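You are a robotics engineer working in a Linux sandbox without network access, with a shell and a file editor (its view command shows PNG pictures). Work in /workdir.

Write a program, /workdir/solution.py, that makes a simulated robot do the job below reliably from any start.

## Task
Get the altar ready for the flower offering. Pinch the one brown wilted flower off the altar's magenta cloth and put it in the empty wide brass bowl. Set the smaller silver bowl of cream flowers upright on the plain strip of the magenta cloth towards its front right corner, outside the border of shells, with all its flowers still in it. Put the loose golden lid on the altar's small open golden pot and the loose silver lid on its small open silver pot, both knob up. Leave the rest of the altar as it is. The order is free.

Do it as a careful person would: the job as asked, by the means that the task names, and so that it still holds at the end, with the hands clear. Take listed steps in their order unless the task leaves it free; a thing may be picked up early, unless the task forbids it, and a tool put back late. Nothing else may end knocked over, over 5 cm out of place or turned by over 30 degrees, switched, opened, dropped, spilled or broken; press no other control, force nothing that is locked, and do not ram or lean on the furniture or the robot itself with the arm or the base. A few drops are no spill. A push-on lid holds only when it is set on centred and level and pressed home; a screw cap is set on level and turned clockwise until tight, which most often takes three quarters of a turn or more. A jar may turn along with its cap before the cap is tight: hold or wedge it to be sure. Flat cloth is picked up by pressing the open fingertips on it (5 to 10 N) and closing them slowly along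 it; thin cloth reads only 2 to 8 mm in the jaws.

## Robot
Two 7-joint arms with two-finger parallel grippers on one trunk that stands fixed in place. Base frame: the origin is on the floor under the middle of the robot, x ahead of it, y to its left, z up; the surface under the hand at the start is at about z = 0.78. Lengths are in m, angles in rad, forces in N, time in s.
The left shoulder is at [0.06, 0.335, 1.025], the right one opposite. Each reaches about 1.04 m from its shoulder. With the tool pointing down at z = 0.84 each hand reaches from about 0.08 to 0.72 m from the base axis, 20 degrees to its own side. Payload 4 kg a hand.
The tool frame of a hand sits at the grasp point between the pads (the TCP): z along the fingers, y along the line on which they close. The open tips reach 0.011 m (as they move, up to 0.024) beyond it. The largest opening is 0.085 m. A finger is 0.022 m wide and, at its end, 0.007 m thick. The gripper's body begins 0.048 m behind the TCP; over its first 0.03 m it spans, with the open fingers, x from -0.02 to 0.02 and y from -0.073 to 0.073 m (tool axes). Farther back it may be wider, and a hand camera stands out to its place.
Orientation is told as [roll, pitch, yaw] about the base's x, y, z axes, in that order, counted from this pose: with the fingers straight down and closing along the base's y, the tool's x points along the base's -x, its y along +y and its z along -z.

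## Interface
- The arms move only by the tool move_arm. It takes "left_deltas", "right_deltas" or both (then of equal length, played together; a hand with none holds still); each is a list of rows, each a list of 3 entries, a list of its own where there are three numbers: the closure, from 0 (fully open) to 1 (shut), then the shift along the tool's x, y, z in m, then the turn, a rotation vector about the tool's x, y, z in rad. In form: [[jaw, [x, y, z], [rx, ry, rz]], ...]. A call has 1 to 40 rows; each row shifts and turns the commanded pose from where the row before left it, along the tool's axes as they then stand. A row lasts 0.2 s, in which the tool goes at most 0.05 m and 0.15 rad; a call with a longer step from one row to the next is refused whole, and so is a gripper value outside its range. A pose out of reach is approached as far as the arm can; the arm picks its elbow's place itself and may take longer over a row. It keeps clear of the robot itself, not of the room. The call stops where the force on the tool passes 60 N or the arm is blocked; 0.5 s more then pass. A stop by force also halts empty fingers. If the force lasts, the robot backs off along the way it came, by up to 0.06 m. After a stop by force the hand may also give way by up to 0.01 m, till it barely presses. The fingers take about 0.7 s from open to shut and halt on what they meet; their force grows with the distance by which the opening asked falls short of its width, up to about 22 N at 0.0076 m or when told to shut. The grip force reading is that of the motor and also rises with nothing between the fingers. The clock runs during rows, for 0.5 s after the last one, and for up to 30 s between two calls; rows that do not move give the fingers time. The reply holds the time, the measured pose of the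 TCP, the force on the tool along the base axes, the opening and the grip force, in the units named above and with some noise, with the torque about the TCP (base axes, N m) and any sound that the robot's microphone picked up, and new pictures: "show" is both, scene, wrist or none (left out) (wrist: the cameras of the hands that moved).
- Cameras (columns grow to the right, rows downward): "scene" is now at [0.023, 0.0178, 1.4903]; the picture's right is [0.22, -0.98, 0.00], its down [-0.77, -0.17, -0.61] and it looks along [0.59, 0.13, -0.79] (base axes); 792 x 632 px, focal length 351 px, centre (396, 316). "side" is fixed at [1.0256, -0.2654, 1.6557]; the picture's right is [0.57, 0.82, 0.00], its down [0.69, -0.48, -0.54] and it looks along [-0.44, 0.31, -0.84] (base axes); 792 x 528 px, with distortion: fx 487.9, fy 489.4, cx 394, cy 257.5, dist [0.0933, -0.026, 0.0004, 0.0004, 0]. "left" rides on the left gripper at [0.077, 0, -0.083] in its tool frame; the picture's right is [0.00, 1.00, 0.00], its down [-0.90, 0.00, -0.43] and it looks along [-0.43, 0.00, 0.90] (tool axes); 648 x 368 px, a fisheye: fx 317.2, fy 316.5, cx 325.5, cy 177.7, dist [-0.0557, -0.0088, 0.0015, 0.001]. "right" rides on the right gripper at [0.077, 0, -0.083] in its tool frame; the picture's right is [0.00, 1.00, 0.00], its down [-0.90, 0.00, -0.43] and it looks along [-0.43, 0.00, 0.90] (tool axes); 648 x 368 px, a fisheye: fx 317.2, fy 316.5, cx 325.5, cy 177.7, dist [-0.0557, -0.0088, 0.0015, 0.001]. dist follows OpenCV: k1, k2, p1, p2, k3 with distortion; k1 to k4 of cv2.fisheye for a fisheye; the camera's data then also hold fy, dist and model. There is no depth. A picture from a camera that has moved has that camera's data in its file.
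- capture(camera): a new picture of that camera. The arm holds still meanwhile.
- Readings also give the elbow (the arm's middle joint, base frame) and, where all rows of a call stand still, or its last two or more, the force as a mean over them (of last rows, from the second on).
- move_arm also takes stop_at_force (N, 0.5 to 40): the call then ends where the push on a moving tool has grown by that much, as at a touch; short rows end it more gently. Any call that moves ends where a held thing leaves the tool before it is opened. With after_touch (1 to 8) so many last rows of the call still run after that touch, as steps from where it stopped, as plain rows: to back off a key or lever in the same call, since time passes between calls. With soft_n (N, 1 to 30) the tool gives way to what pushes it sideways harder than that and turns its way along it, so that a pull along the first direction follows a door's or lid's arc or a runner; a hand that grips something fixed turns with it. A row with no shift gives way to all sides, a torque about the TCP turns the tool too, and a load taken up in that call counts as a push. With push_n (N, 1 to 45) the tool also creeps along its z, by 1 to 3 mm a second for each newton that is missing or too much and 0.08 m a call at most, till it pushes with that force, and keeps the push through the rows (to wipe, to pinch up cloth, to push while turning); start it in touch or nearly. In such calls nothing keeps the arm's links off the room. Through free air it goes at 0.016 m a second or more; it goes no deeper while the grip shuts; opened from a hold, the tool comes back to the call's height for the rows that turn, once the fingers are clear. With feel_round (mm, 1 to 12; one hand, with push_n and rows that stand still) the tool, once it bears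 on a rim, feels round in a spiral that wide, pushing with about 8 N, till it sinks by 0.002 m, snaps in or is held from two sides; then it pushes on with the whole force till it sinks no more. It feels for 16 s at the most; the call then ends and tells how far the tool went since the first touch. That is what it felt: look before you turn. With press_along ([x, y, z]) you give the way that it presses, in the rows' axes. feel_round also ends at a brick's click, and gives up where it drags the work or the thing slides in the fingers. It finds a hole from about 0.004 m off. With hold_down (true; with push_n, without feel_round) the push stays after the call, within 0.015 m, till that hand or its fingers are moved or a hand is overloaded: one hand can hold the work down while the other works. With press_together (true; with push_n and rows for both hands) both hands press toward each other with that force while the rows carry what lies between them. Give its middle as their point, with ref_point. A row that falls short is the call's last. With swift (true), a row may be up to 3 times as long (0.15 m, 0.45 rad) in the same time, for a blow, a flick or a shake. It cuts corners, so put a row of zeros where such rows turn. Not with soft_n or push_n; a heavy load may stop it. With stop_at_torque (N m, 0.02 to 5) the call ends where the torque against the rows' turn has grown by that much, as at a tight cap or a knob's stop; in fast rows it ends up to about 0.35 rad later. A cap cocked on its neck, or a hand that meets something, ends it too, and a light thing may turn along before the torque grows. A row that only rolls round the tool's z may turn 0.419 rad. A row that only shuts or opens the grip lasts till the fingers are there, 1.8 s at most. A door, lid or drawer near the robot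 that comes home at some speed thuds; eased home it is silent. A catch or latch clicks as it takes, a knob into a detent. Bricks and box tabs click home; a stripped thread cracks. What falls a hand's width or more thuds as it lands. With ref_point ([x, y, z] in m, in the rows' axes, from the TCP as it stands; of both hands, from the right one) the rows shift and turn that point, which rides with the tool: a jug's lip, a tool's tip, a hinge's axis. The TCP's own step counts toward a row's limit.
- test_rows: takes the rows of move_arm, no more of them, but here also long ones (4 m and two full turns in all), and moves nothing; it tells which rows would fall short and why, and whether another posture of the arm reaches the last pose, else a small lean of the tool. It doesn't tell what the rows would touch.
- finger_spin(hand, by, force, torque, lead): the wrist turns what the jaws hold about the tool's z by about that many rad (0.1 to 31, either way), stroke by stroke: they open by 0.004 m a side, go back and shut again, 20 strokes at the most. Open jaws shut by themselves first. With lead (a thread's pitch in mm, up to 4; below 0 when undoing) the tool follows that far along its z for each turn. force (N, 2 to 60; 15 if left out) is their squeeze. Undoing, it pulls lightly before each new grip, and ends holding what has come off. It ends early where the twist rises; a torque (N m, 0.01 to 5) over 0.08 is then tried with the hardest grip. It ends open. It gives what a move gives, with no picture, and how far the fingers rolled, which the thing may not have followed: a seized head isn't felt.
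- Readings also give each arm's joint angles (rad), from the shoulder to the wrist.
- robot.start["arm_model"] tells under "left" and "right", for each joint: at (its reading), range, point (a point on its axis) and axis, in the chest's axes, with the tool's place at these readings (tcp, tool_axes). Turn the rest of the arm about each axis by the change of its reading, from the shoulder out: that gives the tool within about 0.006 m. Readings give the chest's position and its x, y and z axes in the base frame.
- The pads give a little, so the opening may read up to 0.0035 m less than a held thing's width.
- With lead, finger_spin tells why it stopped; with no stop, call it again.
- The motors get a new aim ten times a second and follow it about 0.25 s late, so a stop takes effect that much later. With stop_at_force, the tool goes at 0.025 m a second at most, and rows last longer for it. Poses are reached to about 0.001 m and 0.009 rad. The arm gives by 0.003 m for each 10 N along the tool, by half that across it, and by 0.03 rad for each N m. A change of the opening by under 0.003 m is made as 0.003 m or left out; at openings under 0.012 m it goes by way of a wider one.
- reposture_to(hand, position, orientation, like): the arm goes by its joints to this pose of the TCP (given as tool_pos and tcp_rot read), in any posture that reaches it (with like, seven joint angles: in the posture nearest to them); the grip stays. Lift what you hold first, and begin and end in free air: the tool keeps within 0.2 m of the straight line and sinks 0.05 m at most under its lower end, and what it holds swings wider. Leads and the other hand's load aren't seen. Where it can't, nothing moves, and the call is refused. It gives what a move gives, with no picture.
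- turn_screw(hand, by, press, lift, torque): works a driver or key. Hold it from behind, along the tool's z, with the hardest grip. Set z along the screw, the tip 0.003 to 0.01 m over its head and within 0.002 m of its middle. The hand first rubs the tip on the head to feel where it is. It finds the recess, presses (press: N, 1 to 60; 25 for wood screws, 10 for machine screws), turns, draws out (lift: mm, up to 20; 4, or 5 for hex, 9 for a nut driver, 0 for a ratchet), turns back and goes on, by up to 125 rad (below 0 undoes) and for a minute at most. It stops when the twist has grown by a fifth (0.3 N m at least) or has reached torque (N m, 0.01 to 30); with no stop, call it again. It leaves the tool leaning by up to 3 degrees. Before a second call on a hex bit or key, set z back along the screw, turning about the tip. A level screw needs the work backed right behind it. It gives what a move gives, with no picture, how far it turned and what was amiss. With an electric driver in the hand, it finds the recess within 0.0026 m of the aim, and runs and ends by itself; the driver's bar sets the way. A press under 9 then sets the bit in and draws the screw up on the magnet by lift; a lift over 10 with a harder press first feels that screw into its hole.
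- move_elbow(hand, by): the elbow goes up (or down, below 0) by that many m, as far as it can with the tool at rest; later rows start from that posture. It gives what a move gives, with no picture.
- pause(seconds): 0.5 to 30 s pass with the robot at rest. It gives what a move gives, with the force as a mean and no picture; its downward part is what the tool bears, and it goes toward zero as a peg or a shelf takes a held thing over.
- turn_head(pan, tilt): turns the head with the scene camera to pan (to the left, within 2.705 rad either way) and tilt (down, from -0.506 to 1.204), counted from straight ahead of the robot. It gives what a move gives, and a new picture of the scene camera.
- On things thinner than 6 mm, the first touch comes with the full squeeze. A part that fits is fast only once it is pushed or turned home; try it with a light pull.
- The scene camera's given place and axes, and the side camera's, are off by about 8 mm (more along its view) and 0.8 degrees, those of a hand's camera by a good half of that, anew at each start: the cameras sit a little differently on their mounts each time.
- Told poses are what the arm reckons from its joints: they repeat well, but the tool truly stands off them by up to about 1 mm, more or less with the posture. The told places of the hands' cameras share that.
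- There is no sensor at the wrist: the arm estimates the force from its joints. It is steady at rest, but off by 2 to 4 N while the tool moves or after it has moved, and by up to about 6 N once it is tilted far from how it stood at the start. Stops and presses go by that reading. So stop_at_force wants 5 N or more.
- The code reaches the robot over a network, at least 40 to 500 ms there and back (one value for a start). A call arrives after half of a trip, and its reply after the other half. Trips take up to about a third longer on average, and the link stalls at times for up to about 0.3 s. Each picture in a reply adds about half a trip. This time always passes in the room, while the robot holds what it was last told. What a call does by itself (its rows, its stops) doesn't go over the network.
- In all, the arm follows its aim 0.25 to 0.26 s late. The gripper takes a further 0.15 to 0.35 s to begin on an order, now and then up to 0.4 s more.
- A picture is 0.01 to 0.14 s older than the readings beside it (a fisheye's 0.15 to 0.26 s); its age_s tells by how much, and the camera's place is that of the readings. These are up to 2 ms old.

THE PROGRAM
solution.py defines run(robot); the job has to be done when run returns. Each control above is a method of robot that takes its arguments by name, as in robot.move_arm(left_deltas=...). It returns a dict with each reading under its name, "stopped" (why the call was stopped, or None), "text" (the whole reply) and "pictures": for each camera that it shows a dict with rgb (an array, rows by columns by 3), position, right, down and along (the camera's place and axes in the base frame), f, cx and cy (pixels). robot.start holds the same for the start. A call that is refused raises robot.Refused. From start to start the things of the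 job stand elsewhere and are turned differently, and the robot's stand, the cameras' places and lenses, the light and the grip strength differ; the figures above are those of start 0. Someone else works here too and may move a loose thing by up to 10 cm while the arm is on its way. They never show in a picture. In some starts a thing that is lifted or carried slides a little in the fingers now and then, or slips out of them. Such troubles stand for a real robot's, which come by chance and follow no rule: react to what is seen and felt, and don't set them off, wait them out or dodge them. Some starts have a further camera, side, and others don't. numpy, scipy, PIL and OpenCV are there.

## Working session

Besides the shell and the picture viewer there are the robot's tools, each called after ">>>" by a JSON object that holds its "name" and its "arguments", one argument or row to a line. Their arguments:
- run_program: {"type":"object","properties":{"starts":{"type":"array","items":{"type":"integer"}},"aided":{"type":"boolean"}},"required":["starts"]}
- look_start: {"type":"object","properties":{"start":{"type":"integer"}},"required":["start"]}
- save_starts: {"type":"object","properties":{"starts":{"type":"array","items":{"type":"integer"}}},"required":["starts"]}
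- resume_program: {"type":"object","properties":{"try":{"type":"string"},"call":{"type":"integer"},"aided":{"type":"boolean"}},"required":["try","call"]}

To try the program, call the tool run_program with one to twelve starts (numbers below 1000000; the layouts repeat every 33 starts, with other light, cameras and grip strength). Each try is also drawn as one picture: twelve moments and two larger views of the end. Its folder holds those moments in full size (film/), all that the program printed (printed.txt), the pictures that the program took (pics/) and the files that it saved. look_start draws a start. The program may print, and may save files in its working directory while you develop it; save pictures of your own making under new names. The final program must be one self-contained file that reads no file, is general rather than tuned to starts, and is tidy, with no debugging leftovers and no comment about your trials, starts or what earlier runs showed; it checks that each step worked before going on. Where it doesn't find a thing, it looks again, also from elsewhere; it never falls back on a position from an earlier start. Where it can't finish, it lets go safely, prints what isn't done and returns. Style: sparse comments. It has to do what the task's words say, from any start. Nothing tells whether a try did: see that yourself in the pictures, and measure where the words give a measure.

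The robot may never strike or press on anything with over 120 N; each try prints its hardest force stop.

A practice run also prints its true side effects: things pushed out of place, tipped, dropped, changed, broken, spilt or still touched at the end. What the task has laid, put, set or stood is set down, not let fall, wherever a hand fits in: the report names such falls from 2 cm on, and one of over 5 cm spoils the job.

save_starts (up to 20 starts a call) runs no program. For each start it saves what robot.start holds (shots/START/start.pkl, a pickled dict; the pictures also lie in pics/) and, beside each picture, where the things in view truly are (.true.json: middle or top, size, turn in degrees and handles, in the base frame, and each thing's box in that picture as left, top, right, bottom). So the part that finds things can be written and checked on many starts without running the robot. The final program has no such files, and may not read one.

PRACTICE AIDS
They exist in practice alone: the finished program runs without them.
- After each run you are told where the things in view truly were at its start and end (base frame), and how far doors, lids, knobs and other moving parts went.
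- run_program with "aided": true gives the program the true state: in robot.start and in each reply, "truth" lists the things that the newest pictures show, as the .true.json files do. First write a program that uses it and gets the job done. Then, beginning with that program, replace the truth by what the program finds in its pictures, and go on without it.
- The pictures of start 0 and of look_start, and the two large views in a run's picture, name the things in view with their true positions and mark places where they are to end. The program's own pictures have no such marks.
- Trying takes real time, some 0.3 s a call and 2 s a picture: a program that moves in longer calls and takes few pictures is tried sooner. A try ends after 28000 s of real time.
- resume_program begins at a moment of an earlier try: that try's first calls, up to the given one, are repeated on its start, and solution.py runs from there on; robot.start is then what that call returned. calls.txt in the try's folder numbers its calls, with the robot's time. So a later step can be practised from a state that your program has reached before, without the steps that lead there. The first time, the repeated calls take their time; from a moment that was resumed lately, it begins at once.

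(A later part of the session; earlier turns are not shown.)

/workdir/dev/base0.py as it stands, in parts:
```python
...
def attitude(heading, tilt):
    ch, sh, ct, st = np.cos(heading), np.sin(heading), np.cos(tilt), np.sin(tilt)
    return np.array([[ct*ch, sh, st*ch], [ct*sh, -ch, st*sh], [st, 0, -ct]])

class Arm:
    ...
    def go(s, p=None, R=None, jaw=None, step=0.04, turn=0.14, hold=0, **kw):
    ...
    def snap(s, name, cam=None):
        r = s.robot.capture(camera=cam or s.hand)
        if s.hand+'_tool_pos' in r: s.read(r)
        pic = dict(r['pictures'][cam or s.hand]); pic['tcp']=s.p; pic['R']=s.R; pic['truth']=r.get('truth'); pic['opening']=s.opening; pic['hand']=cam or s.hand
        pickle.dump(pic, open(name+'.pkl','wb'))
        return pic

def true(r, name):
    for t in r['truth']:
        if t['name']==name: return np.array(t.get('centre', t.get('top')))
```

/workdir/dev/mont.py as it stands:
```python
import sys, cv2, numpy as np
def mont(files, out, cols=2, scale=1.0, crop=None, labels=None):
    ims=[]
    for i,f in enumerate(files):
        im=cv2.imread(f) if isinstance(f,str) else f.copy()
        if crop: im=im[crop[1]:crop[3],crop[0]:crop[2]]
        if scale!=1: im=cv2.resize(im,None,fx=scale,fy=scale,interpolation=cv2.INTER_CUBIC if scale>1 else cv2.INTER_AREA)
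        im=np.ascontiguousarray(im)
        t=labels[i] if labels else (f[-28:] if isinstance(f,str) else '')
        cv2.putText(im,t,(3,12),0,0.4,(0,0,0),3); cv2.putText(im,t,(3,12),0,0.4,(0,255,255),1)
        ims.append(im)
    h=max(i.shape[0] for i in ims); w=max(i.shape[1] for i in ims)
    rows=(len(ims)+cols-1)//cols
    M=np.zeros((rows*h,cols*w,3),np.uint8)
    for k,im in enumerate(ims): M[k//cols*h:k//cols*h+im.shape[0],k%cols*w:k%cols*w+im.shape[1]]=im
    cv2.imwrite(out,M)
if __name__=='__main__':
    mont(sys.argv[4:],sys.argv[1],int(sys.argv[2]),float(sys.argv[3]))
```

```bash
cd /workdir; ls runs/003_start0 runs/003_start0/*/ | head -120 | tr '\n' ' '; head -c 4500 runs/003_start0/printed.txt; head -5 runs/003_start0/calls.txt; cat > dev/pk.py <<'E'
import sys,pickle,cv2,os
sys.path.insert(0,os.path.dirname(__file__))
from mont import mont
def load(f): return pickle.load(open(f,'rb'))
if __name__=='__main__':
    out,cols,scale,d=sys.argv[1:5]
    n=sys.argv[5:]
    mont([load(f'{d}/{k}.pkl')['rgb'][:,:,::-1] for k in n],out,int(cols),float(scale),labels=n)
E
```

```text
runs/003_start0: bb0.pkl calls.txt film film.png fl0.pkl fl1.pkl gl0.pkl gl1.pkl gl2.pkl gp1.pkl l0.pkl l1.pkl l2.pkl pics printed.txt r0.pkl r1.pkl sb0.pkl side1.pkl side2.pkl sl0.pkl sl1.pkl sl2.pkl solution.py sp1.pkl sp2.pkl  runs/003_start0/film/: 00_0s.png 01_6s.png 02_11s.png 03_18s.png 04_23s.png 05_29s.png 06_29s.png 07_35s.png 08_41s.png 09_47s.png 10_52s.png 11_53s.png  runs/003_start0/pics/: 000_left.json 000_left.png 000_right.json 000_right.png 000_scene.json 000_scene.png 000_side.json 000_side.png 001_left.json 001_left.png 005_left.json 005_left.png 007_left.json 007_left.png 009_left.json 009_left.png 012_left.json 012_left.png 016_left.json 016_left.png 018_left.json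 018_left.png 020_left.json 020_left.png 024_left.json 024_left.png 026_left.json 026_left.png 028_left.json 028_left.png 031_left.json 031_left.png 033_left.json 033_left.png 034_side.json 034_side.png 041_right.json 041_right.png 043_right.json 043_right.png 045_right.json 045_right.png 049_right.json 049_right.png 051_right.json 051_right.png 054_right.json 054_right.png 055_side.json 055_side.png [{'name': 'wilted jasmine flower', 'centre': [0.72, -0.241, 0.857], 'size': [0.02, 0.02, 0.006], 'yaw': -90.0, 'tilt': 0, 'foot_top_z': [0.855, 0.86]}, {'name': 'brass offering bowl', 'centre': [0.515, -0.135, 0.802], 'size': [0.11, 0.107, 0.044], 'yaw': -90.0, 'tilt': 0, 'foot_top_z': [0.78, 0.824]}]
taken
['stopped', 'text', 'taken', 'truth', 'pictures']
left t3.4 at [0.42   0.1996 1.0996] err [ 0.  -0.4 -0.4] rot 0.006 q [ 0.152  0.176 -0.237  1.496  0.042  1.471  1.176] el [0.1321, 0.3251, 1.4388] F [ 1.8 -0.3  2.4] op 0.0853 0.0
left t6.0 at [0.4499 0.2001 1.0501] err [-0.1  0.1  0.1] rot 0.006 q [ 0.129 -0.028 -0.185  1.976 -0.005  0.752 -0.009] el [0.048, 0.3369, 1.445] F [0.5 0.5 2.6] op 0.0853 0.1
clock: 6.0
left_tool_pos: [0.4499, 0.2001, 1.0501]
left_tcp_rot: [0.003, 0.443, 2.838]
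left_wrist_force: [0.5, 0.5, 2.6]
left_moment: [0.04, 0.0, -0.04]
left_opening: 0.0853
left_grip_force: 0.1
left_joint angles: [0.129, -0.028, -0.185, 1.976, -0.005, 0.752, -0.009]
left_elbow: [0.048, 0.3369, 1.445]
right_tool_pos: [0.4274, -0.1699, 1.1466]
right_tcp_rot: [0.0, 0.0, -0.002]
right_wrist_force: [0.9, -0.1, 0.9]
right_moment: [0.01, 0.19, -0.02]
right_opening: 0.0853
right_grip_force: 0.0
right_joint angles: [-0.023, 0.257, -0.595, 1.285, 0.143, 1.642, 2.592]
right_elbow: [0.163, -0.3388, 1.433]
left joints allow a turn about the tool's z of: [2.967, -2.967]
chest position: [0.0, 0.0, 1.0248]
chest axes: [[1.0, 0.0001, 0.0], [-0.0001, 1.0, 0.0], [0.0, 0.0, 1.0]]
head pan, tilt: [0.222, 0.916]
left t8.8 at [0.5394 0.1014 0.8847] err [0.7 1.4 0.8] rot 0.007 q [ 0.447  0.475 -0.059  1.941  0.372  0.311 -0.518] el [0.2361, 0.2521, 1.399] F [1.6 2.3 2.7] op 0.0853 0.1
left t10.9 at [0.5701 0.0901 0.8422] err [-0.9  0.1  0.2] rot 0.002 q [ 0.887  0.675  0.51   2.173  0.284 -0.394 -0.602] el [0.2329, 0.1281, 1.3508] F [1.4 1.6 4.2] op 0.0424 0.1
left t13.2 at [0.5513 0.0896 0.8407] err [ 0.3 -0.4 -1.3] rot 0.004 q [ 1.009  0.96   0.548  2.426 -0.112 -1.159 -0.518] el [0.25, 0.0401, 1.264] F [1.  1.7 3.5] op 0.0424 0.2
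left t15.8 at [0.5699 0.0897 0.9415] err [-1.1 -0.3 -0.5] rot 0.003 q [ 0.457  0.438 -0.033  1.759  0.197  0.513 -0.337] el [0.223, 0.256, 1.406] F [-0.7  0.8  3.3] op 0.0424 0.0
left t17.9 at [0.3903 0.2566 0.8903] err [-0.4 -0.4 -0.6] rot 0.002 q [-0.185  0.138 -0.38   2.494  0.005  0.075  0.113] el [0.1129, 0.346, 1.4421] F [1.  1.2 3.8] op 0.0424 0.0
left t19.3 at [0.3964 0.2555 0.8849] err [-26.6   8.5  35.9] rot 0.261 q [-0.176  0.169 -0.368  2.529  0.016 -0.033  0.112] el [0.127, 0.3482, 1.4399] F [0.6 1.8 3.6] op 0.0424 0.0
left t20.4 at [0.3966 0.2556 0.8851] err [-6.4  8.6 36.1] rot 0.611 q [-0.176  0.169 -0.367  2.529  0.016 -0.031  0.112] el [0.127, 0.3482, 1.4399] F [0.9 1.7 3.6] op 0.0424 0.0
left t21.6 at [0.4224 0.2471 0.9499] err [-0.6  0.1  0.9] rot 0.003 q [-0.311  0.045 -0.504  2.29  -0.065  0.37   0.164] el [0.0731, 0.341, 1.4451] F [2.4 1.3 3.4] op 0.0424 0.0
left t23.5 at [0.6001 0.1493 1.0492] err [ 0.1 -0.7 -0.8] rot 0.005 q [ 0.063  0.23  -0.323  1.887  0.351  0.3   -0.34 ] el [0.154, 0.3301, 1.4349] F [-0.8  1.9  3.5] op 0.0424 0.0
left t25.5 at [0.8    0.1196 1.0497] err [ 0.  -0.4 -0.3] rot 0.004 q [ 0.082  0.684 -0.361  1.175  0.386  0.583 -0.223] el [0.3239, 0.314, 1.3521] F [0.1 2.  2.5] op 0.0424 0.1
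left t27.1 at [0.7605 0.1507 0.9294] err [0.5 1.7 1.4] rot 0.007 q [ 0.113  0.696 -0.19   1.555  0.445  0.161 -0.326] el [0.3279, 0.3049, 1.3478] F [1.6 2.8 2.6] op 0.0424 0.0
left t28.7 at [0.8607 0.1718 0.9346] err [-0.3  0.8 -2.4] rot 0.004 q [-0.019  0.913 -0.386  1.126  0.424  0.415 -0.127] el [0.3908, 0.342, 1.2841] F [0.9 2.8 4.4] op 0.0424 0.0
left t30.0 at [0.8205 0.17   0.9279] err [-0.5 -1.   0.9] rot 0.004 q [-0.003  0.826 -0.328  1.321  0.429  0.295 -0.192] el [0.3679, 0.3369, 1.312] F [1.8 0.5 3.4] op 0.0424 0.1
left t32.0 at [0.7507 0.1191 1.0503] err [ 0.7 -0.9  0.3] rot 0.005 q [ 0.089  0.571 -0.347  1.37   0.417  0.503 -0.309] el [0.285, 0.3159, 1.3799] F [0.4 3.  2.5] op 0.0424 0.1
left t35.4 at [0.4009 0.2999 1.0994] err [ 0.9 -0.1 -0.6] rot 0.002 q [-0.503 -0.237 -0.33   1.969 -0.321  1.014  0.583] el [-0.031, 0.2859, 1.4329] F [-1.9  1.3  3.4] op 0.0424 0.0
right t38.4 at [ 0.42   -0.1699  1.1207] err [0.  0.1 0.7] rot 0.004 q [ 0.141  0.213 -0.356  1.393  0.077  1.552  1.08 ] el [0.1469, -0.3231, 1.4372] F [-1.3  0.3  0.5] op 0.0853 0.1
right t41.2 at [ 0.4501 -0.17    1.0996] err [ 0.1  0.  -0.4] rot 0.003 q [ 0.148 -0.03  -0.309  1.813  0.126  0.929 -0.3121 0.2 s capture
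2 3.4 s move_arm
3 6.0 s move_arm
4 6.2 s capture
5 8.8 s move_arm
```

```bash
cd /workdir; python3 dev/pk.py /tmp/a.png 2 1.1 runs/003_start0 l0 gl1 gl2 sl0 l1 l2 gp1 sp2;  python3 dev/pk.py /tmp/b.png 2 1.1 runs/003_start0 r0 sb0 bb0 r1 fl0 fl1
```

```text
(no output)
```

View /tmp/a.png

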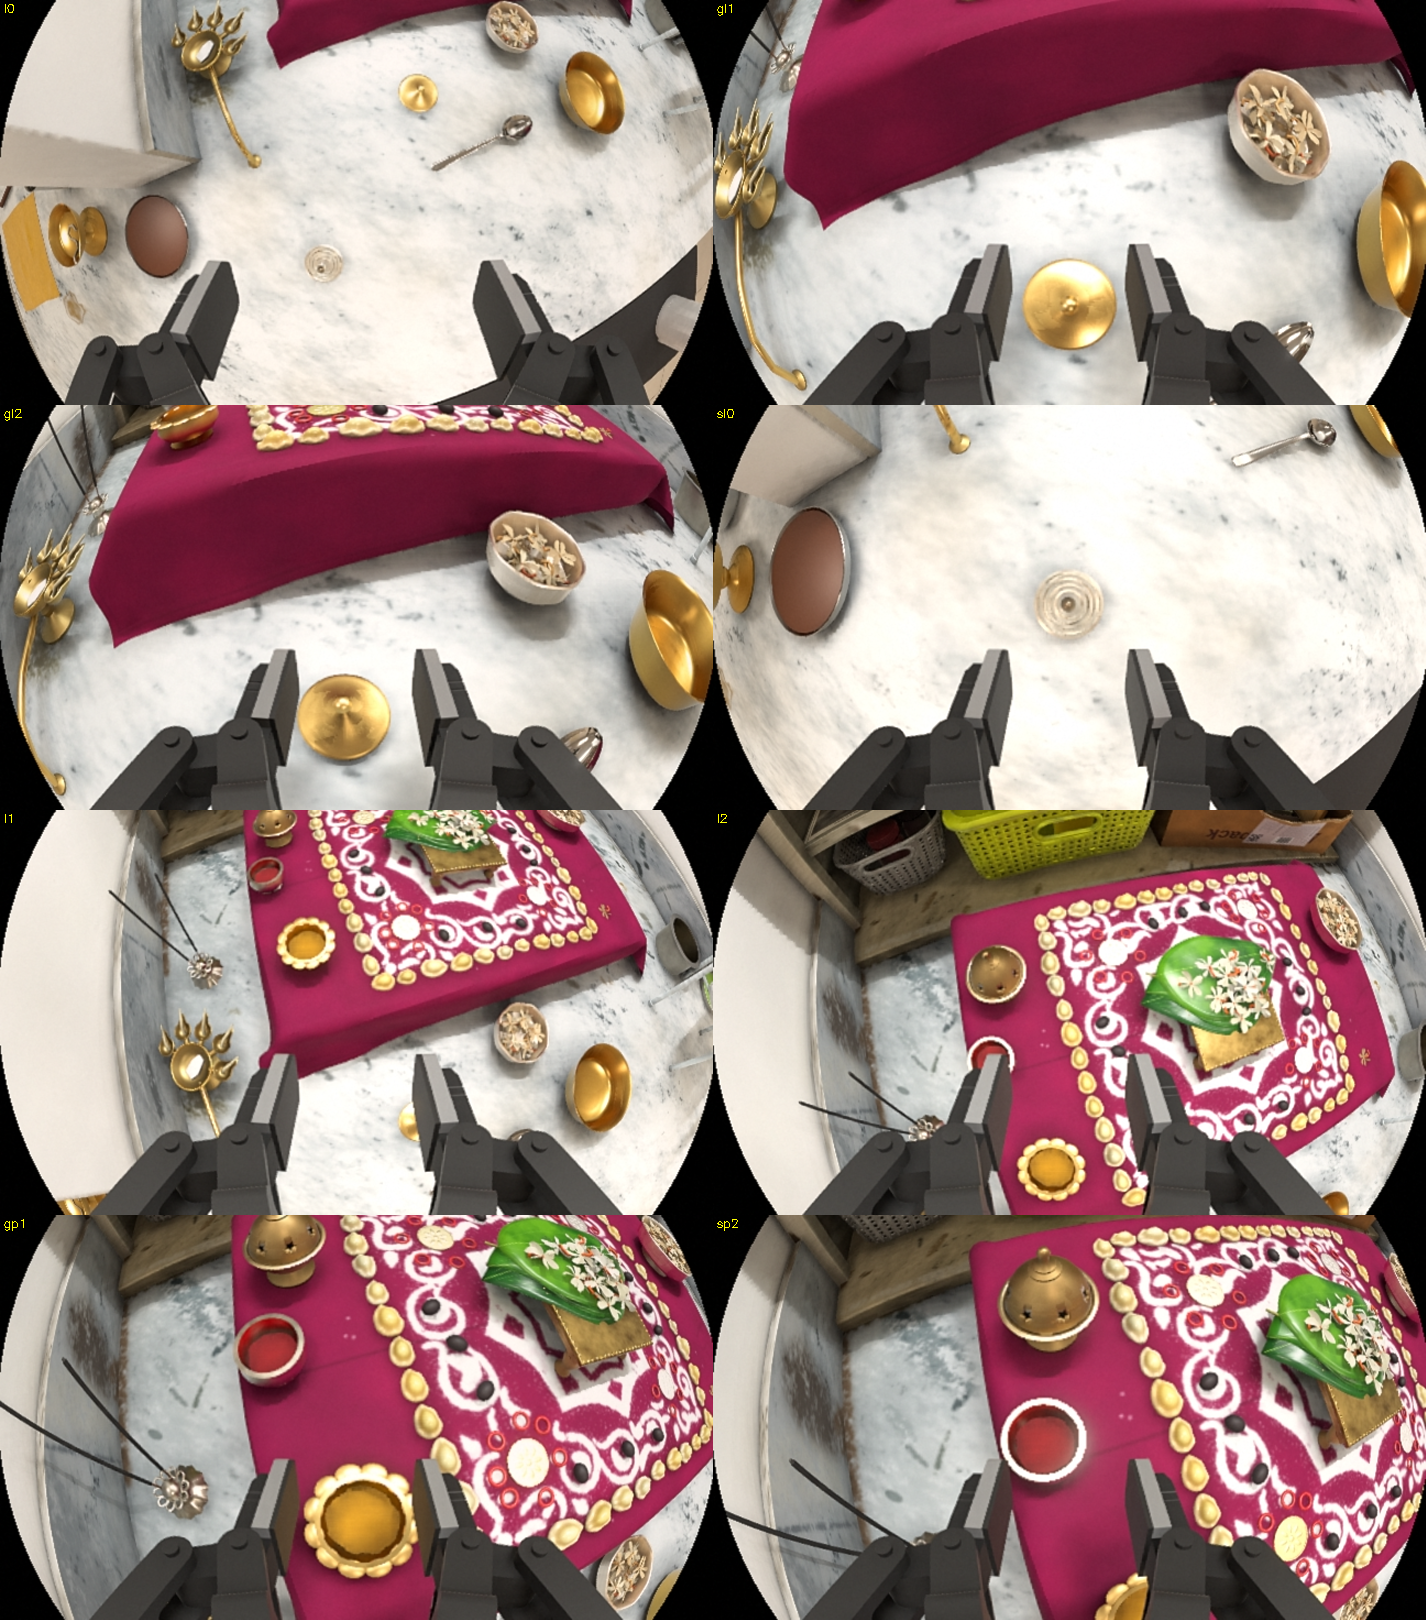

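View /tmp/b.png

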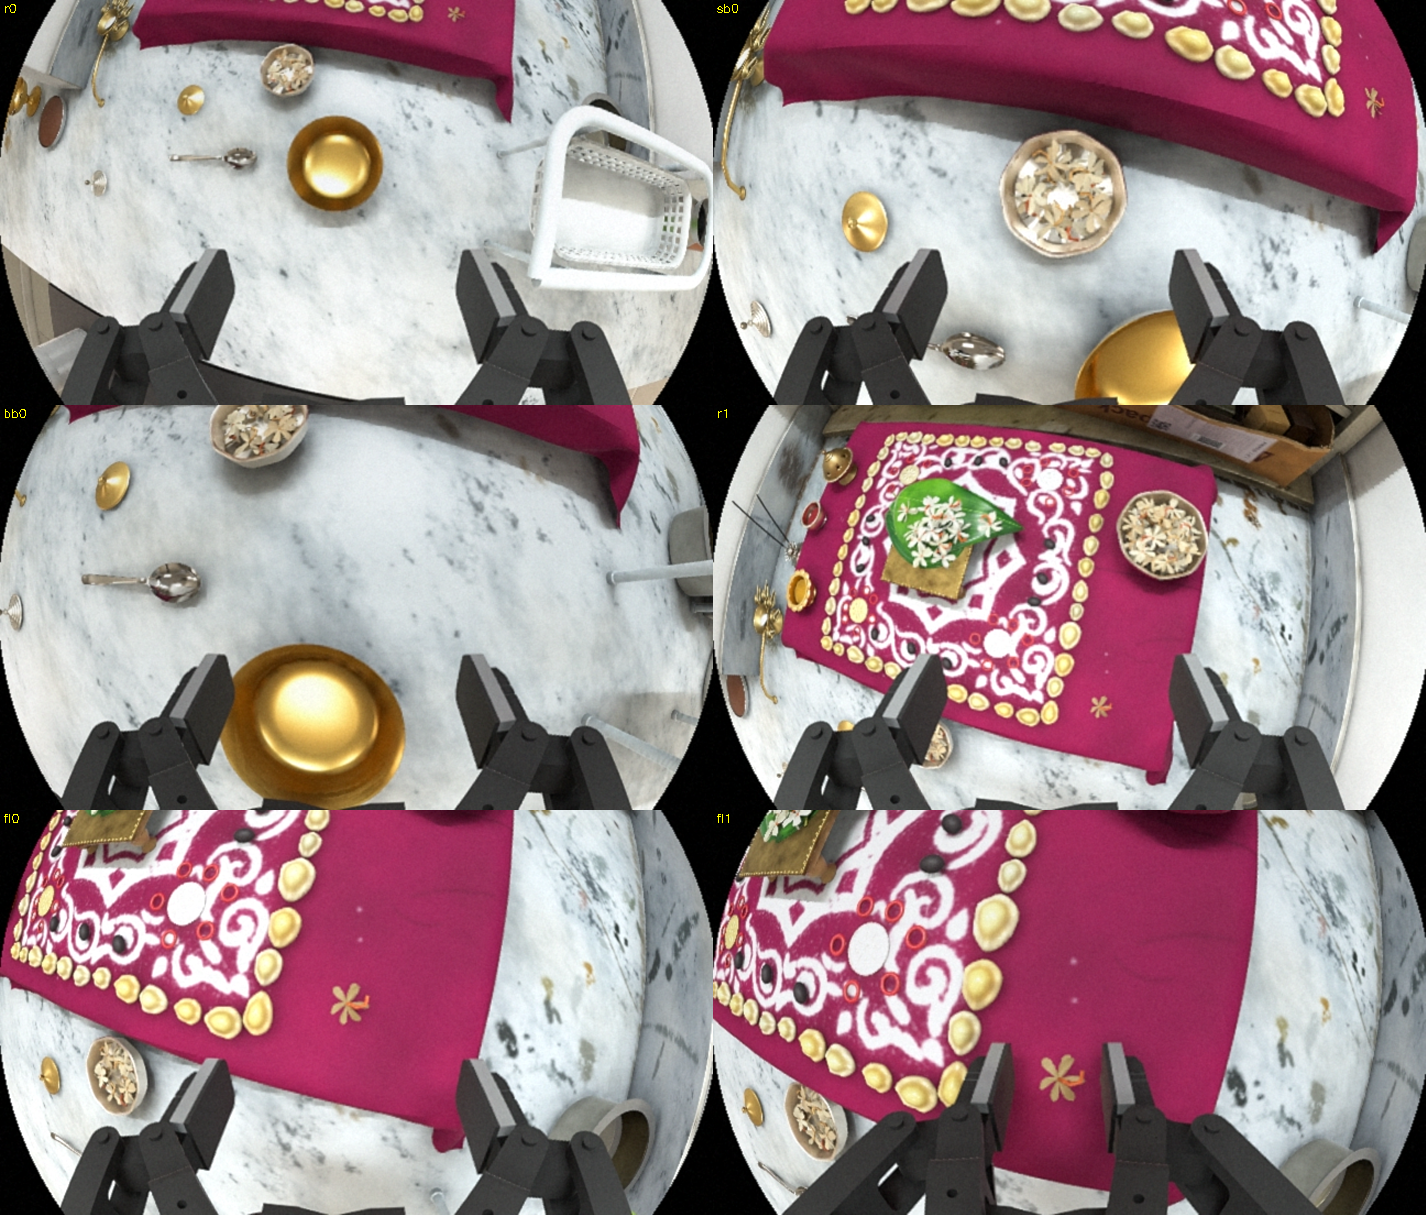

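```bash
cd /workdir; cat dev/base0.py > solution.py; cat >> solution.py <<'E'

def show(r,*names):
    for t in r['truth']:
        if any(n in t['name'] for n in names): print('    T',t['name'],t.get('centre'),t.get('tilt'),t.get('foot_top_z'),t['yaw'])

def run(robot):
    L, R = Arm(robot,'left'), Arm(robot,'right')
    st = robot.start
    gl, sl, gp, sp = [true(st,n) for n in ('golden turmeric pot lid','silver kumkum pot lid','golden turmeric pot','silver kumkum pot')]
    R.go([0.35,-0.2,1.13], attitude(np.pi/2, 0))
    L.go([0.52,0.15,0.98], attitude(-3.0, -0.3)); L.snap('c0')
    L.go([0.45,0.2,0.96], attitude(-np.pi/2, 0.3)); L.snap('c1')
    L.go([0.45,0.15,0.98], attitude(-0.3, 0.45)); L.snap('c2')
    L.go([0.48,0.1,0.95], attitude(1.2, 0.7)); L.snap('c3')
    A=attitude(0,0)
    L.go([0.5,0.17,0.82], A, jaw=1.0, hold=3); L.snap('shut')
    L.go([0.5,0.17,0.79], A, step=0.001, stop_at_force=6)
    print(robot.pause(seconds=0.5)['text'][:200])
    L.go([0.5,0.17,0.9], A, jaw=0.7)
    for n,p,top,pot,t,deep in (('gl',gl,0.804,gp,0.35,0.007),('sl',sl,0.819,sp,0.55,0.010)):
        B = attitude(-0.3 if n=='gl' else 0.6,t)
        k = np.array([p[0],p[1],top-deep]) - B[:,2]*0.024
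        L.go(k+[0,0,0.04],B,jaw=0.7); L.snap(n+'0')
        L.go(k,B,step=0.01); L.go(k,B); L.snap(n+'1')
        show(L.go(k,B,jaw=1.0,hold=4),'lid')
        show(L.go(k+[0,0,0.03],B,step=0.01),'lid'); L.snap(n+'2')
        B = attitude(-0.3,t)
        L.go([0.52,0.12,1.0],B)
        c = L.p+B[:,2]*0.024-[0,0,0.01]
        for j,tt in enumerate((1.3,1.7)):
            C = attitude(1.2,tt)@np.diag([-1,-1,1])
            al = C@[-0.1,0,1]
            R.go(c-0.17*al/np.linalg.norm(al)-C@[0.077,0,-0.083],C); R.snap(n+'s%d'%j)
        R.go([0.35,-0.2,1.05], attitude(1.2,1.0)@np.diag([-1,-1,1]))
        k = np.array([pot[0],pot[1],top-deep-0.78+0.881]) - B[:,2]*0.024
        L.go(k+[-0.04,0,0.03],B); L.snap(n+'3')
        L.go(k+[0,0,0.008],B); L.go(k+[0,0,0.008],B); L.snap(n+'4')
        show(L.go(k+[0,0,-0.02],B,step=0.001,stop_at_force=5),'pot')
        L.snap(n+'5')
        show(L.go(jaw=0.75,hold=4),'pot')
        show(L.go(k+[0,0,0.05],B),'pot'); L.snap(n+'6')
        L.go([0.55,0.15,1.0],B)
E
```

```text
(no output)
```

>>> {"name": "run_program", "arguments": {
  "starts": [0],
  "aided": true
}}

```text
start 0: the program ran to its end; ended at 91 s after 64 calls; force stops 0; side effects: none; picture: runs/004_start0/film.png
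truly, at the start (base frame, m): wilted jasmine flower middle [0.72, -0.241, 0.857], turned -90.0 degrees; brass offering bowl middle [0.515, -0.135, 0.802], turned -90.0 degrees; small flower bowl middle [0.62, -0.051, 0.797], turned -90.0 degrees; magenta cloth top [0.765, -0.263, 0.855], turned -92.0 degrees; golden turmeric pot lid middle [0.571, 0.09, 0.792], turned -160.0 degrees; golden turmeric pot middle [0.76, 0.149, 0.868], turned -90.0 degrees; silver kumkum pot lid middle [0.423, 0.247, 0.799], turned 128.0 degrees; silver kumkum pot middle [0.861, 0.171, 0.867], turned -124.0 degrees; white tube rack middle [0.517, -0.425, 0.9], turned -88.0 degrees; shallow white basket middle [0.517, -0.425, 0.953], turned -88.0 degrees; cowrie shell middle [0.696, -0.173, 0.86], turned 92.0 degrees; cowrie shell middle [0.698, -0.148, 0.859], turned 87.0 degrees; cowrie shell middle [0.699, -0.122, 0.86], turned -93.0 degrees; cream jasmine flower middle [0.602, -0.051, 0.808], turned -24.0 degrees; teaspoon middle [0.495, 0.035, 0.787], turned -82.0 degrees; cream jasmine flower middle [0.614, -0.069, 0.808], turned 13.0 degrees
truly, at the end (base frame, m): wilted jasmine flower middle [0.72, -0.241, 0.857], turned -90.0 degrees; brass offering bowl middle [0.515, -0.135, 0.802], turned -90.0 degrees; small flower bowl middle [0.62, -0.051, 0.797], turned -90.0 degrees; magenta cloth top [0.765, -0.263, 0.855], turned -92.0 degrees; golden turmeric pot lid middle [0.759, 0.149, 0.89], turned -163.0 degrees; golden turmeric pot middle [0.76, 0.149, 0.868], turned -94.0 degrees; silver kumkum pot lid middle [0.862, 0.171, 0.896], turned 77.0 degrees; silver kumkum pot middle [0.863, 0.17, 0.867], turned -123.0 degrees; cowrie shell middle [0.708, 0.09, 0.86], turned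 92.0 degrees; cowrie shell middle [0.706, 0.068, 0.859], turned 93.0 degrees; cowrie shell middle [0.728, 0.096, 0.859], turned 1.0 degrees; cowrie shell middle [0.707, 0.038, 0.86], turned -97.0 degrees; cowrie shell middle [0.705, 0.009, 0.86], turned 101.0 degrees; cowrie shell middle [0.754, 0.096, 0.86], turned 5.0 degrees; tiny red bangle middle [0.744, 0.068, 0.856], turned -178.0 degrees; tiny red bangle middle [0.734, 0.044, 0.856], turned -161.0 degrees
8, -0.1202, 1.2609] F [-0.5  2.2 -0.5] op 0.0853 0.0
right t73.9 at [ 0.3507 -0.2012  1.0484] err [ 0.7 -1.2 -1.6] rot 0.014 q [-2.461 -0.272 -1.628  2.34   2.073 -1.621  2.553] el [0.145, -0.2451, 1.4281] F [-0.5  2.5 -1.3] op 0.0853 0.0
left t76.9 at [0.8086 0.1742 0.9625] err [-0.4 -0.5  2. ] rot 0.002 q [ 0.188  0.803  0.026  1.063 -0.124  0.733  0.194] el [0.3581, 0.2781, 1.3169] F [0.7 1.1 1.4] op 0.008 21.9
left t78.2 at [0.8496 0.1753 0.9372] err [ 0.6  0.6 -1.3] rot 0.002 q [ 0.173  0.932  0.024  0.876 -0.127  0.791  0.201] el [0.3939, 0.277, 1.2749] F [0.7 2.2 2.7] op 0.008 22.0
left t79.2 at [0.8483 0.1752 0.9399] err [-0.7  0.5  1.4] rot 0.003 q [ 0.175  0.927  0.024  0.88  -0.126  0.791  0.199] el [0.392, 0.2769, 1.2769] F [0.9 1.5 2.4] op 0.008 21.8
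STOP stopped in row 19 (left hand): the force on the tool changed by as much as was asked; the commanded pose now lies on the row's line, as far along as the tool got
left t83.8 at [0.8499 0.1741 0.9256] err [ 0.9 -0.6 15.1] rot 0.003 q [ 0.175  0.942  0.023  0.894 -0.127  0.761  0.202] el [0.396, 0.276, 1.2719] F [2.1 2.6 3.8] op 0.008 21.6
    T golden turmeric pot lid [0.759, 0.149, 0.89] 0 [0.878, 0.902] -163.0
    T golden turmeric pot [0.76, 0.149, 0.868] 0 [0.855, 0.881] -94.0
    T silver kumkum pot lid [0.862, 0.171, 0.896] 0 [0.876, 0.916] 76.0
    T silver kumkum pot [0.862, 0.17, 0.867] 0 [0.854, 0.88] -124.0
left t86.1 at [0.8491 0.1743 0.9257] err [-0.8  0.2  0.1] rot 0.0 q [ 0.175  0.941  0.023  0.899 -0.127  0.759  0.202] el [0.3961, 0.2759, 1.273] F [2.4 3.3 2.1] op 0.0216 0.0
    T golden turmeric pot lid [0.759, 0.149, 0.89] 0 [0.878, 0.902] -163.0
    T golden turmeric pot [0.76, 0.149, 0.868] 0 [0.855, 0.881] -94.0
    T silver kumkum pot lid [0.862, 0.171, 0.896] 0 [0.877, 0.916] 77.0
    T silver kumkum pot [0.863, 0.17, 0.867] 0 [0.855, 0.88] -123.0
left t87.3 at [0.8493 0.175  0.9797] err [ 0.3  0.3 -0.8] rot 0.007 q [ 0.178  0.909  0.033  0.789 -0.12   0.902  0.175] el [0.388, 0.277, 1.2828] F [0.7 2.9 3.1] op 0.0216 0.1
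    T golden turmeric pot lid [0.759, 0.149, 0.89] 0 [0.878, 0.902] -163.0
    T golden turmeric pot [0.76, 0.149, 0.868] 0 [0.855, 0.881] -94.0
    T silver kumkum pot lid [0.862, 0.171, 0.896] 0 [0.877, 0.916] 77.0
    T silver kumkum pot [0.863, 0.17, 0.867] 0 [0.855, 0.88] -123.0
left t90.5 at [0.5504 0.1504 1.0005] err [0.4 0.4 0.5] rot 0.002 q [ 0.45   0.229  0.098  1.915  0.024  0.45  -0.079] el [0.1491, 0.293, 1.434] F [1.7 0.7 3.3] op 0.0216 0.1
```

```bash
cd /workdir; sed -e 's/ q \[[^]]*\] el \[[^]]*\]//' runs/004_start0/printed.txt | cut -c1-130 | sed -n '6,52p'; python3 - <<'E'
import sys; sys.path.insert(0,'dev')
from mont import mont; from pk import load
d='runs/004_start0/'
ims=[];n=[]
for k in ('gls0','gls1','sls0','sls1'): ims.append(load(d+k+'.pkl')['rgb'][:200,225:425,::-1]); n.append(k)
for k in ('shut','gl1','gl2','gl5','sl1','sl2','sl5','sl6'): ims.append(load(d+k+'.pkl')['rgb'][140:340,225:425,::-1]); n.append(k)
mont(ims,'/tmp/a.png',4,2,labels=n)
E
```

```text
left t17.6 at [0.5002 0.17   0.82  ] err [0.2 0.  0. ] rot 0.004 F [2.  0.  2.9] op 0.0 17.6
STOP stopped in row 21 (left hand): the force on the tool changed by as much as was asked; the commanded pose now lies on the row'
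left t22.6 at [0.5001 0.1699 0.804 ] err [ 0.1 -0.1 14. ] rot 0.003 F [1.  0.8 2.6] op 0.0 17.9
clock: 23.7
left_tool_pos: [0.5003, 0.1699, 0.804]
left_tcp_rot: [0.0, 0.004, -3.14]
left_wrist_force: [1.3, 1.0, 2.0]
left_mean force: [1.27, 1.0, 2.23]
left_moment: [-0.21, 0.02, 0.07]
left_opening:
left t25.0 at [0.5006 0.1699 0.8998] err [ 0.6 -0.1 -0.2] rot 0.004 F [ 0.8 -0.5  1.2] op 0.026 0.0
left t26.4 at [0.5626 0.0923 0.8593] err [-0.5 -0.1 -0.2] rot 0.004 F [-0.7  1.5  4.5] op 0.026 0.1
left t28.0 at [0.563  0.0931 0.8196] err [-0.1  0.7  0.1] rot 0.003 F [0.4 2.7 3.3] op 0.026 0.1
left t28.9 at [0.5631 0.0921 0.8196] err [-0.  -0.3  0.1] rot 0.007 F [0.7 2.7 2.8] op 0.026 0.1
left t30.7 at [0.5629 0.0922 0.8199] err [-0.2 -0.2  0.4] rot 0.002 F [0.4 2.2 4.2] op 0.008 21.9
    T golden turmeric pot lid [0.571, 0.09, 0.792] 0 [0.78, 0.804] -160.0
    T silver kumkum pot lid [0.423, 0.247, 0.799] 0 [0.78, 0.819] 128.0
left t31.9 at [0.5636 0.0927 0.8489] err [ 0.5  0.3 -0.6] rot 0.003 F [0.3 1.8 1.4] op 0.008 21.9
    T golden turmeric pot lid [0.571, 0.091, 0.821] 0 [0.809, 0.833] -160.0
    T silver kumkum pot lid [0.423, 0.247, 0.799] 0 [0.78, 0.819] 128.0
left t33.7 at [0.5186 0.1206 1.0005] err [-1.4  0.6  0.5] rot 0.006 F [1.  1.5 3.4] op 0.008 21.7
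right t39.3 at [0.5013 0.0562 1.0488] err [-0.9  0.4 -0.1] rot 0.003 F [-0.6  0.9 -1.9] op 0.0853 0.0
right t40.8 at [0.4923 0.0318 1.0169] err [-0.4  0.5  0.5] rot 0.006 F [-1.7  2.4 -0.9] op 0.0853 0.0
right t43.0 at [ 0.3514 -0.2007  1.0502] err [ 1.4 -0.7  0.2] rot 0.006 F [-0.4  1.8 -1.5] op 0.0853 0.1
left t44.8 at [0.7128 0.1526 0.95  ] err [ 0.7  1.2 -0.5] rot 0.008 F [-0.3  0.5  4. ] op 0.008 21.8
left t46.1 at [0.7524 0.1515 0.9288] err [0.3 0.1 0.3] rot 0.007 F [0.7 1.3 3.2] op 0.008 21.7
left t46.9 at [0.752  0.1511 0.9285] err [-0.1 -0.3 -0. ] rot 0.008 F [0.2 0.4 2.2] op 0.008 22.3
STOP stopped in row 17 (left hand): the force on the tool changed by as much as was asked; the commanded pose now lies on the row'
left t51.2 at [0.7529 0.151  0.9169] err [ 0.8 -0.4 16.4] rot 0.004 F [0.2 0.9 4.7] op 0.008 21.9
    T golden turmeric pot lid [0.761, 0.149, 0.889] 0 [0.877, 0.902] -162.0
    T golden turmeric pot [0.76, 0.149, 0.867] 0 [0.854, 0.881] -91.0
    T silver kumkum pot lid [0.423, 0.247, 0.799] 0 [0.78, 0.819] 128.0
    T silver kumkum pot [0.861, 0.171, 0.867] 0 [0.854, 0.88] -124.0
left t53.5 at [0.7517 0.1509 0.9167] err [-1.2 -0.1 -0.2] rot 0.0 F [0.3 0.9 2.3] op 0.0216 0.1
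    T golden turmeric pot lid [0.759, 0.149, 0.89] 0 [0.878, 0.902] -163.0
    T golden turmeric pot [0.76, 0.149, 0.868] 0 [0.855, 0.881] -94.0
    T silver kumkum pot lid [0.423, 0.247, 0.799] 0 [0.78, 0.819] 128.0
    T silver kumkum pot [0.861, 0.171, 0.867] 0 [0.854, 0.88] -124.0
left t54.5 at [0.7523 0.1514 0.9711] err [ 0.2 -0.   0.6] rot 0.003 F [0.  2.4 2.7] op 0.0216 0.1
    T golden turmeric pot lid [0.759, 0.149, 0.89] 0 [0.878, 0.902] -163.0
    T golden turmeric pot [0.76, 0.149, 0.868] 0 [0.855, 0.881] -94.0
    T silver kumkum pot lid [0.423, 0.247, 0.799] 0 [0.78, 0.819] 128.0
    T silver kumkum pot [0.861, 0.171, 0.867] 0 [0.854, 0.88] -124.0
left t56.5 at [0.5502 0.1498 1.0002] err [ 0.2 -0.2  0.2] rot 0.004 F [1.  0.6 2.6] op 0.0216 0.0
left t58.8 at [0.4123 0.2401 0.8697] err [-0.3  0.2  0.2] rot 0.004 F [2.1 0.1 4.3] op 0.0256 0.0
left t60.6 at [0.4128 0.2393 0.8291] err [ 0.2 -0.6 -0.4] rot 0.004 F [ 0.6 -1.4  3.2] op 0.0256 0.1
left t61.5 at [0.4132 0.2386 0.8292] err [ 0.6 -1.3 -0.3] rot 0.009 F [ 1.5 -0.8  3.5] op 0.0256 0.0
```

View /tmp/a.png

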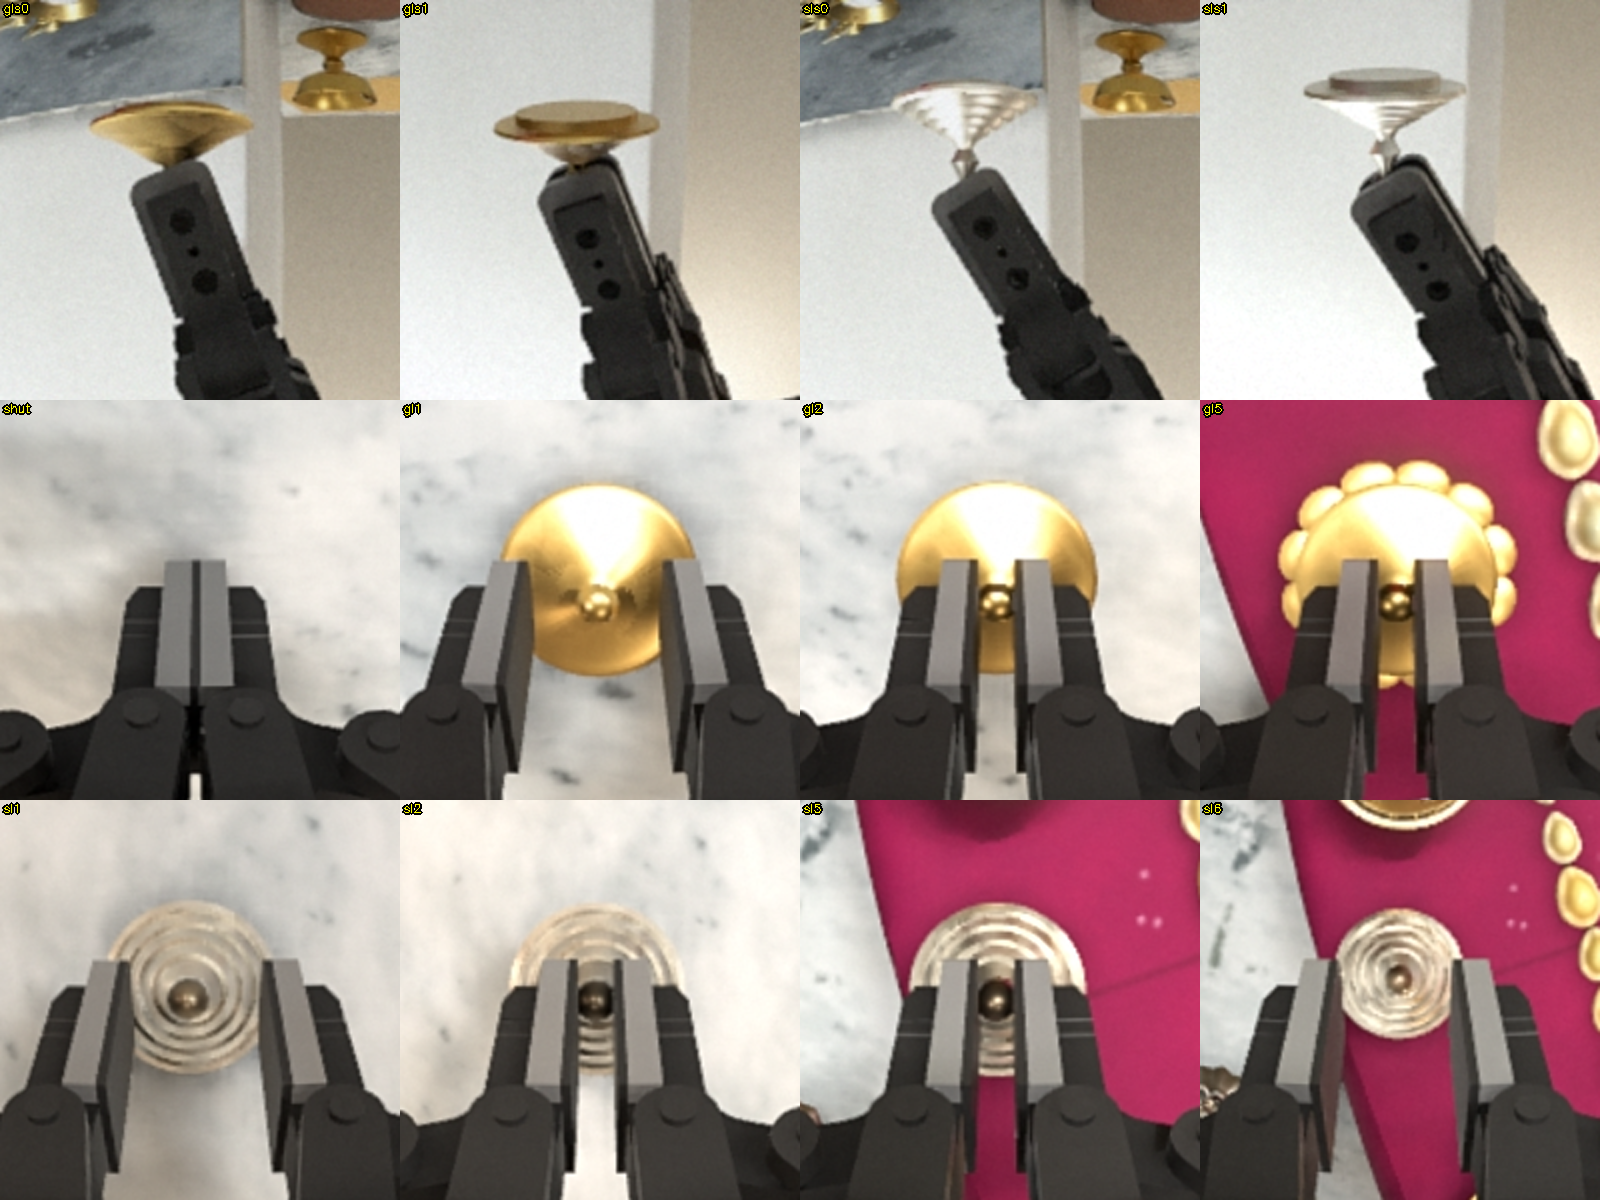

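```bash
cd /workdir; cat > dev/cam.py <<'E'
import numpy as np, cv2, pickle
from scipy.spatial.transform import Rotation as Rot
from scipy.optimize import least_squares

class View:
    def __init__(s, pic, fix=np.zeros(6)):
        s.pic = pic
        s.rgb = pic['rgb']
        axes = np.column_stack([pic['right'], pic['down'], pic['along']])
        axes = Rot.from_matrix(axes).as_matrix()
        s.p = pic['position'] + axes @ fix[:3]
        s.R = axes @ Rot.from_rotvec(fix[3:6]).as_matrix()
        s.f = np.array([pic['f'], pic.get('fy', pic['f'])])
        s.c = np.array([pic['cx'], pic['cy']])
        s.model = pic.get('model')
        s.k = pic.get('dist')
    def bend(s, th):
        if s.model == 'fisheye':
            t2 = th*th; k = s.k
            return th*(1+t2*(k[0]+t2*(k[1]+t2*(k[2]+t2*k[3]))))
        r = np.tan(np.minimum(th, 1.2))
        if s.model == 'radial': r=np.minimum(r,1.6); return r*(1+s.k[0]*r*r+s.k[1]*r**4)
        return r
    def project(s, P):
        q = (np.asarray(P)-s.p) @ s.R
        r = np.hypot(q[...,0], q[...,1])+1e-12
        return s.c + s.f*q[...,:2]*(s.bend(np.arctan2(r, q[...,2]))/r)[...,None]
    def ray(s, uv):
        m = (np.asarray(uv,float)-s.c)/s.f
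        r = np.hypot(m[...,0], m[...,1])+1e-12
        T = np.linspace(0,1.2 if s.model!='radial' else 1.0,1200)
        th = np.interp(r, s.bend(T), T)
        return np.concatenate([m*(np.sin(th)/r)[...,None], np.cos(th)[...,None]],-1) @ s.R.T
    def hit(s, uv, z):
        d = s.ray(uv)
        return s.p + d*((z-s.p[2])/d[...,2])[...,None]
def load(f): return pickle.load(open(f,'rb'))
def tri(obs):
    A=np.zeros((3,3));b=np.zeros(3)
    for v,uv in obs:
        d=v.ray(uv);M=np.eye(3)-np.outer(d,d);A+=M;b+=M@v.p
    return np.linalg.solve(A,b)
def grid(c, half, res, z):
    t = np.arange(-round(half/res), round(half/res)+1)*res
    X,Y = np.meshgrid(c[0]-t, c[1]-t, indexing='ij')
    return np.dstack([X,Y,np.full_like(X,z)])
def sample(v,P,img=None):
    uv=v.project(P).astype(np.float32)
    return cv2.remap(v.rgb if img is None else img,uv[...,0],uv[...,1],cv2.INTER_LINEAR),uv

def calibrate(pics, c, z0=0.78, verbose=True):
    G = grid(c,0.25,0.001,z0)
    flat=[]
    for p in pics:
        v=View(p)
        g,uv=sample(v,G,cv2.cvtColor(v.rgb,cv2.COLOR_RGB2GRAY).astype(np.float32))
        ok=(uv[...,1]>1)&(uv[...,1]<205)&(np.linalg.norm(uv-v.c,axis=-1)<290)
        g=cv2.GaussianBlur(g,(0,0),1.0)-cv2.GaussianBlur(g,(0,0),5)
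        flat.append((v,g,cv2.erode(ok.astype(np.uint8),np.ones((37,37)))))
    M=[];h,w=16,20
    for a in range(len(pics)):
        for b in range(a):
            va,ga,oa=flat[a]; vb,gb,ob=flat[b]
            A=[];B=[]
            for i in range(h+w,len(G)-h-w,16):
                for j in range(h+w,len(G)-h-w,16):
                    if not(oa[i,j] and ob[i,j]): continue
                    s=cv2.matchTemplate(gb[i-h-w:i+h+w+1,j-h-w:j+h+w+1],ga[i-h:i+h+1,j-h:j+h+1],cv2.TM_CCOEFF_NORMED)
                    _,m,_,(x,y)=cv2.minMaxLoc(s)
                    if m<0.7 or not(0<x<2*w and 0<y<2*w): continue
                    gr=np.array([s[y+1,x]-s[y-1,x],s[y,x+1]-s[y,x-1]])/2
                    xy=(s[y+1,x+1]+s[y-1,x-1]-s[y+1,x-1]-s[y-1,x+1])/4
                    H=-np.array([[s[y+1,x]+s[y-1,x]-2*m,xy],[xy,s[y,x+1]+s[y,x-1]-2*m]])
                    if np.linalg.eigvalsh(H)[0]<0.03: continue
                    d=np.array([y-w,x-w])+np.linalg.solve(H,gr)
                    A.append(G[i,j]);B.append(G[i,j]-[d[0]*.001,d[1]*.001,0])
            if A: M.append((a,b,va.project(A),vb.project(B)))
    def res(x):
        V=[View(p,x[:6]) for p in pics]
        return np.concatenate([(V[a].hit(ua,z0+x[6])-V[b].hit(ub,z0+x[6]))[:,:2].ravel()/0.0005 for a,b,ua,ub in M]+[x/0.01])
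    r=least_squares(res,np.zeros(7),loss='soft_l1',x_scale=0.001)
    r=least_squares(res,r.x,loss='cauchy',x_scale=0.001)
    if verbose: print([(a,b,len(u)) for a,b,u,_ in M],np.round(r.x*1000,1),'med',np.median(abs(r.fun))*.5,'inl',np.mean(abs(r.fun)<2))
    return r.x
E
python3 - <<'E'
import sys,time; sys.path.insert(0,'dev')
from cam import *
d='runs/004_start0/'
t=time.time()
x=calibrate([load(d+f'c{i}.pkl') for i in range(4)],(0.48,0.15)); print(time.time()-t)
calibrate([load(d+f'c{i}.pkl') for i in range(3)],(0.48,0.15))
calibrate([load(d+f'c{i}.pkl') for i in range(1,4)],(0.48,0.15))
x=calibrate([load(d+f'{k}.pkl') for k in ('c0','c1','c2','c3','shut','gl0','sl0','sl1')],(0.48,0.15))
np.save('dev/fix0.npy',x)
p=load(d+'shut.pkl'); v=View(p,x[:6])
print((v.p-p['tcp'])@p['R'], (p['position']-p['tcp'])@p['R'])
for vv in (v,View(p)): print(vv.project(p['tcp']+p['R']@[0.011,0,0.024]),vv.project(p['tcp']+p['R']@[0.011,0,0.024-0.0375]))
print('seen',225+195/2-.25,140+160/2-.5,140+286/2-.5)
E
```

```text
[(1, 0, 78), (2, 0, 158), (2, 1, 89), (3, 0, 141), (3, 1, 34), (3, 2, 92)] [ 1.9  0.8  2.7  2.2 -1.3  6.  -0.4] med 0.12000291700842158 inl 0.9689336691855583
0.7538459300994873
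[(1, 0, 78), (2, 0, 158), (2, 1, 89)] [ 2.1  0.4  2.8  0.3 -2.1  7.8  1.1] med 0.13840180338453578 inl 0.9573820395738204
[(1, 0, 89), (2, 0, 34), (2, 1, 92)] [ 1.9  0.4  2.9  1.7 -1.4 -0.6  0.9] med 0.11232262040933305 inl 0.988558352402746
[(1, 0, 78), (2, 0, 158), (2, 1, 89), (3, 0, 141), (3, 1, 34), (3, 2, 92), (4, 0, 35), (4, 1, 20), (4, 2, 42), (4, 3, 29), (5, 0, 43), (5, 1, 28), (5, 2, 43), (5, 3, 15), (6, 0, 125), (6, 1, 47), (6, 2, 84), (6, 3, 118), (6, 4, 32), (6, 5, 25), (7, 0, 89), (7, 1, 34), (7, 2, 58), (7, 3, 93), (7, 4, 24), (7, 5, 8), (7, 6, 102)] [ 1.6 -0.2  3.  -0.8  0.   3.9 -0.1] med 0.26588276968786406 inl 0.9659662622077537
[ 0.07646317  0.00112157 -0.07948568] [ 0.07753064 -0.00047705 -0.08229054]
[323.0476859  215.06815149] [322.40267764 283.22277578]
[327.0265583 213.8190402] [327.47129058 279.52163041]
seen 322.25 219.5 282.5
```

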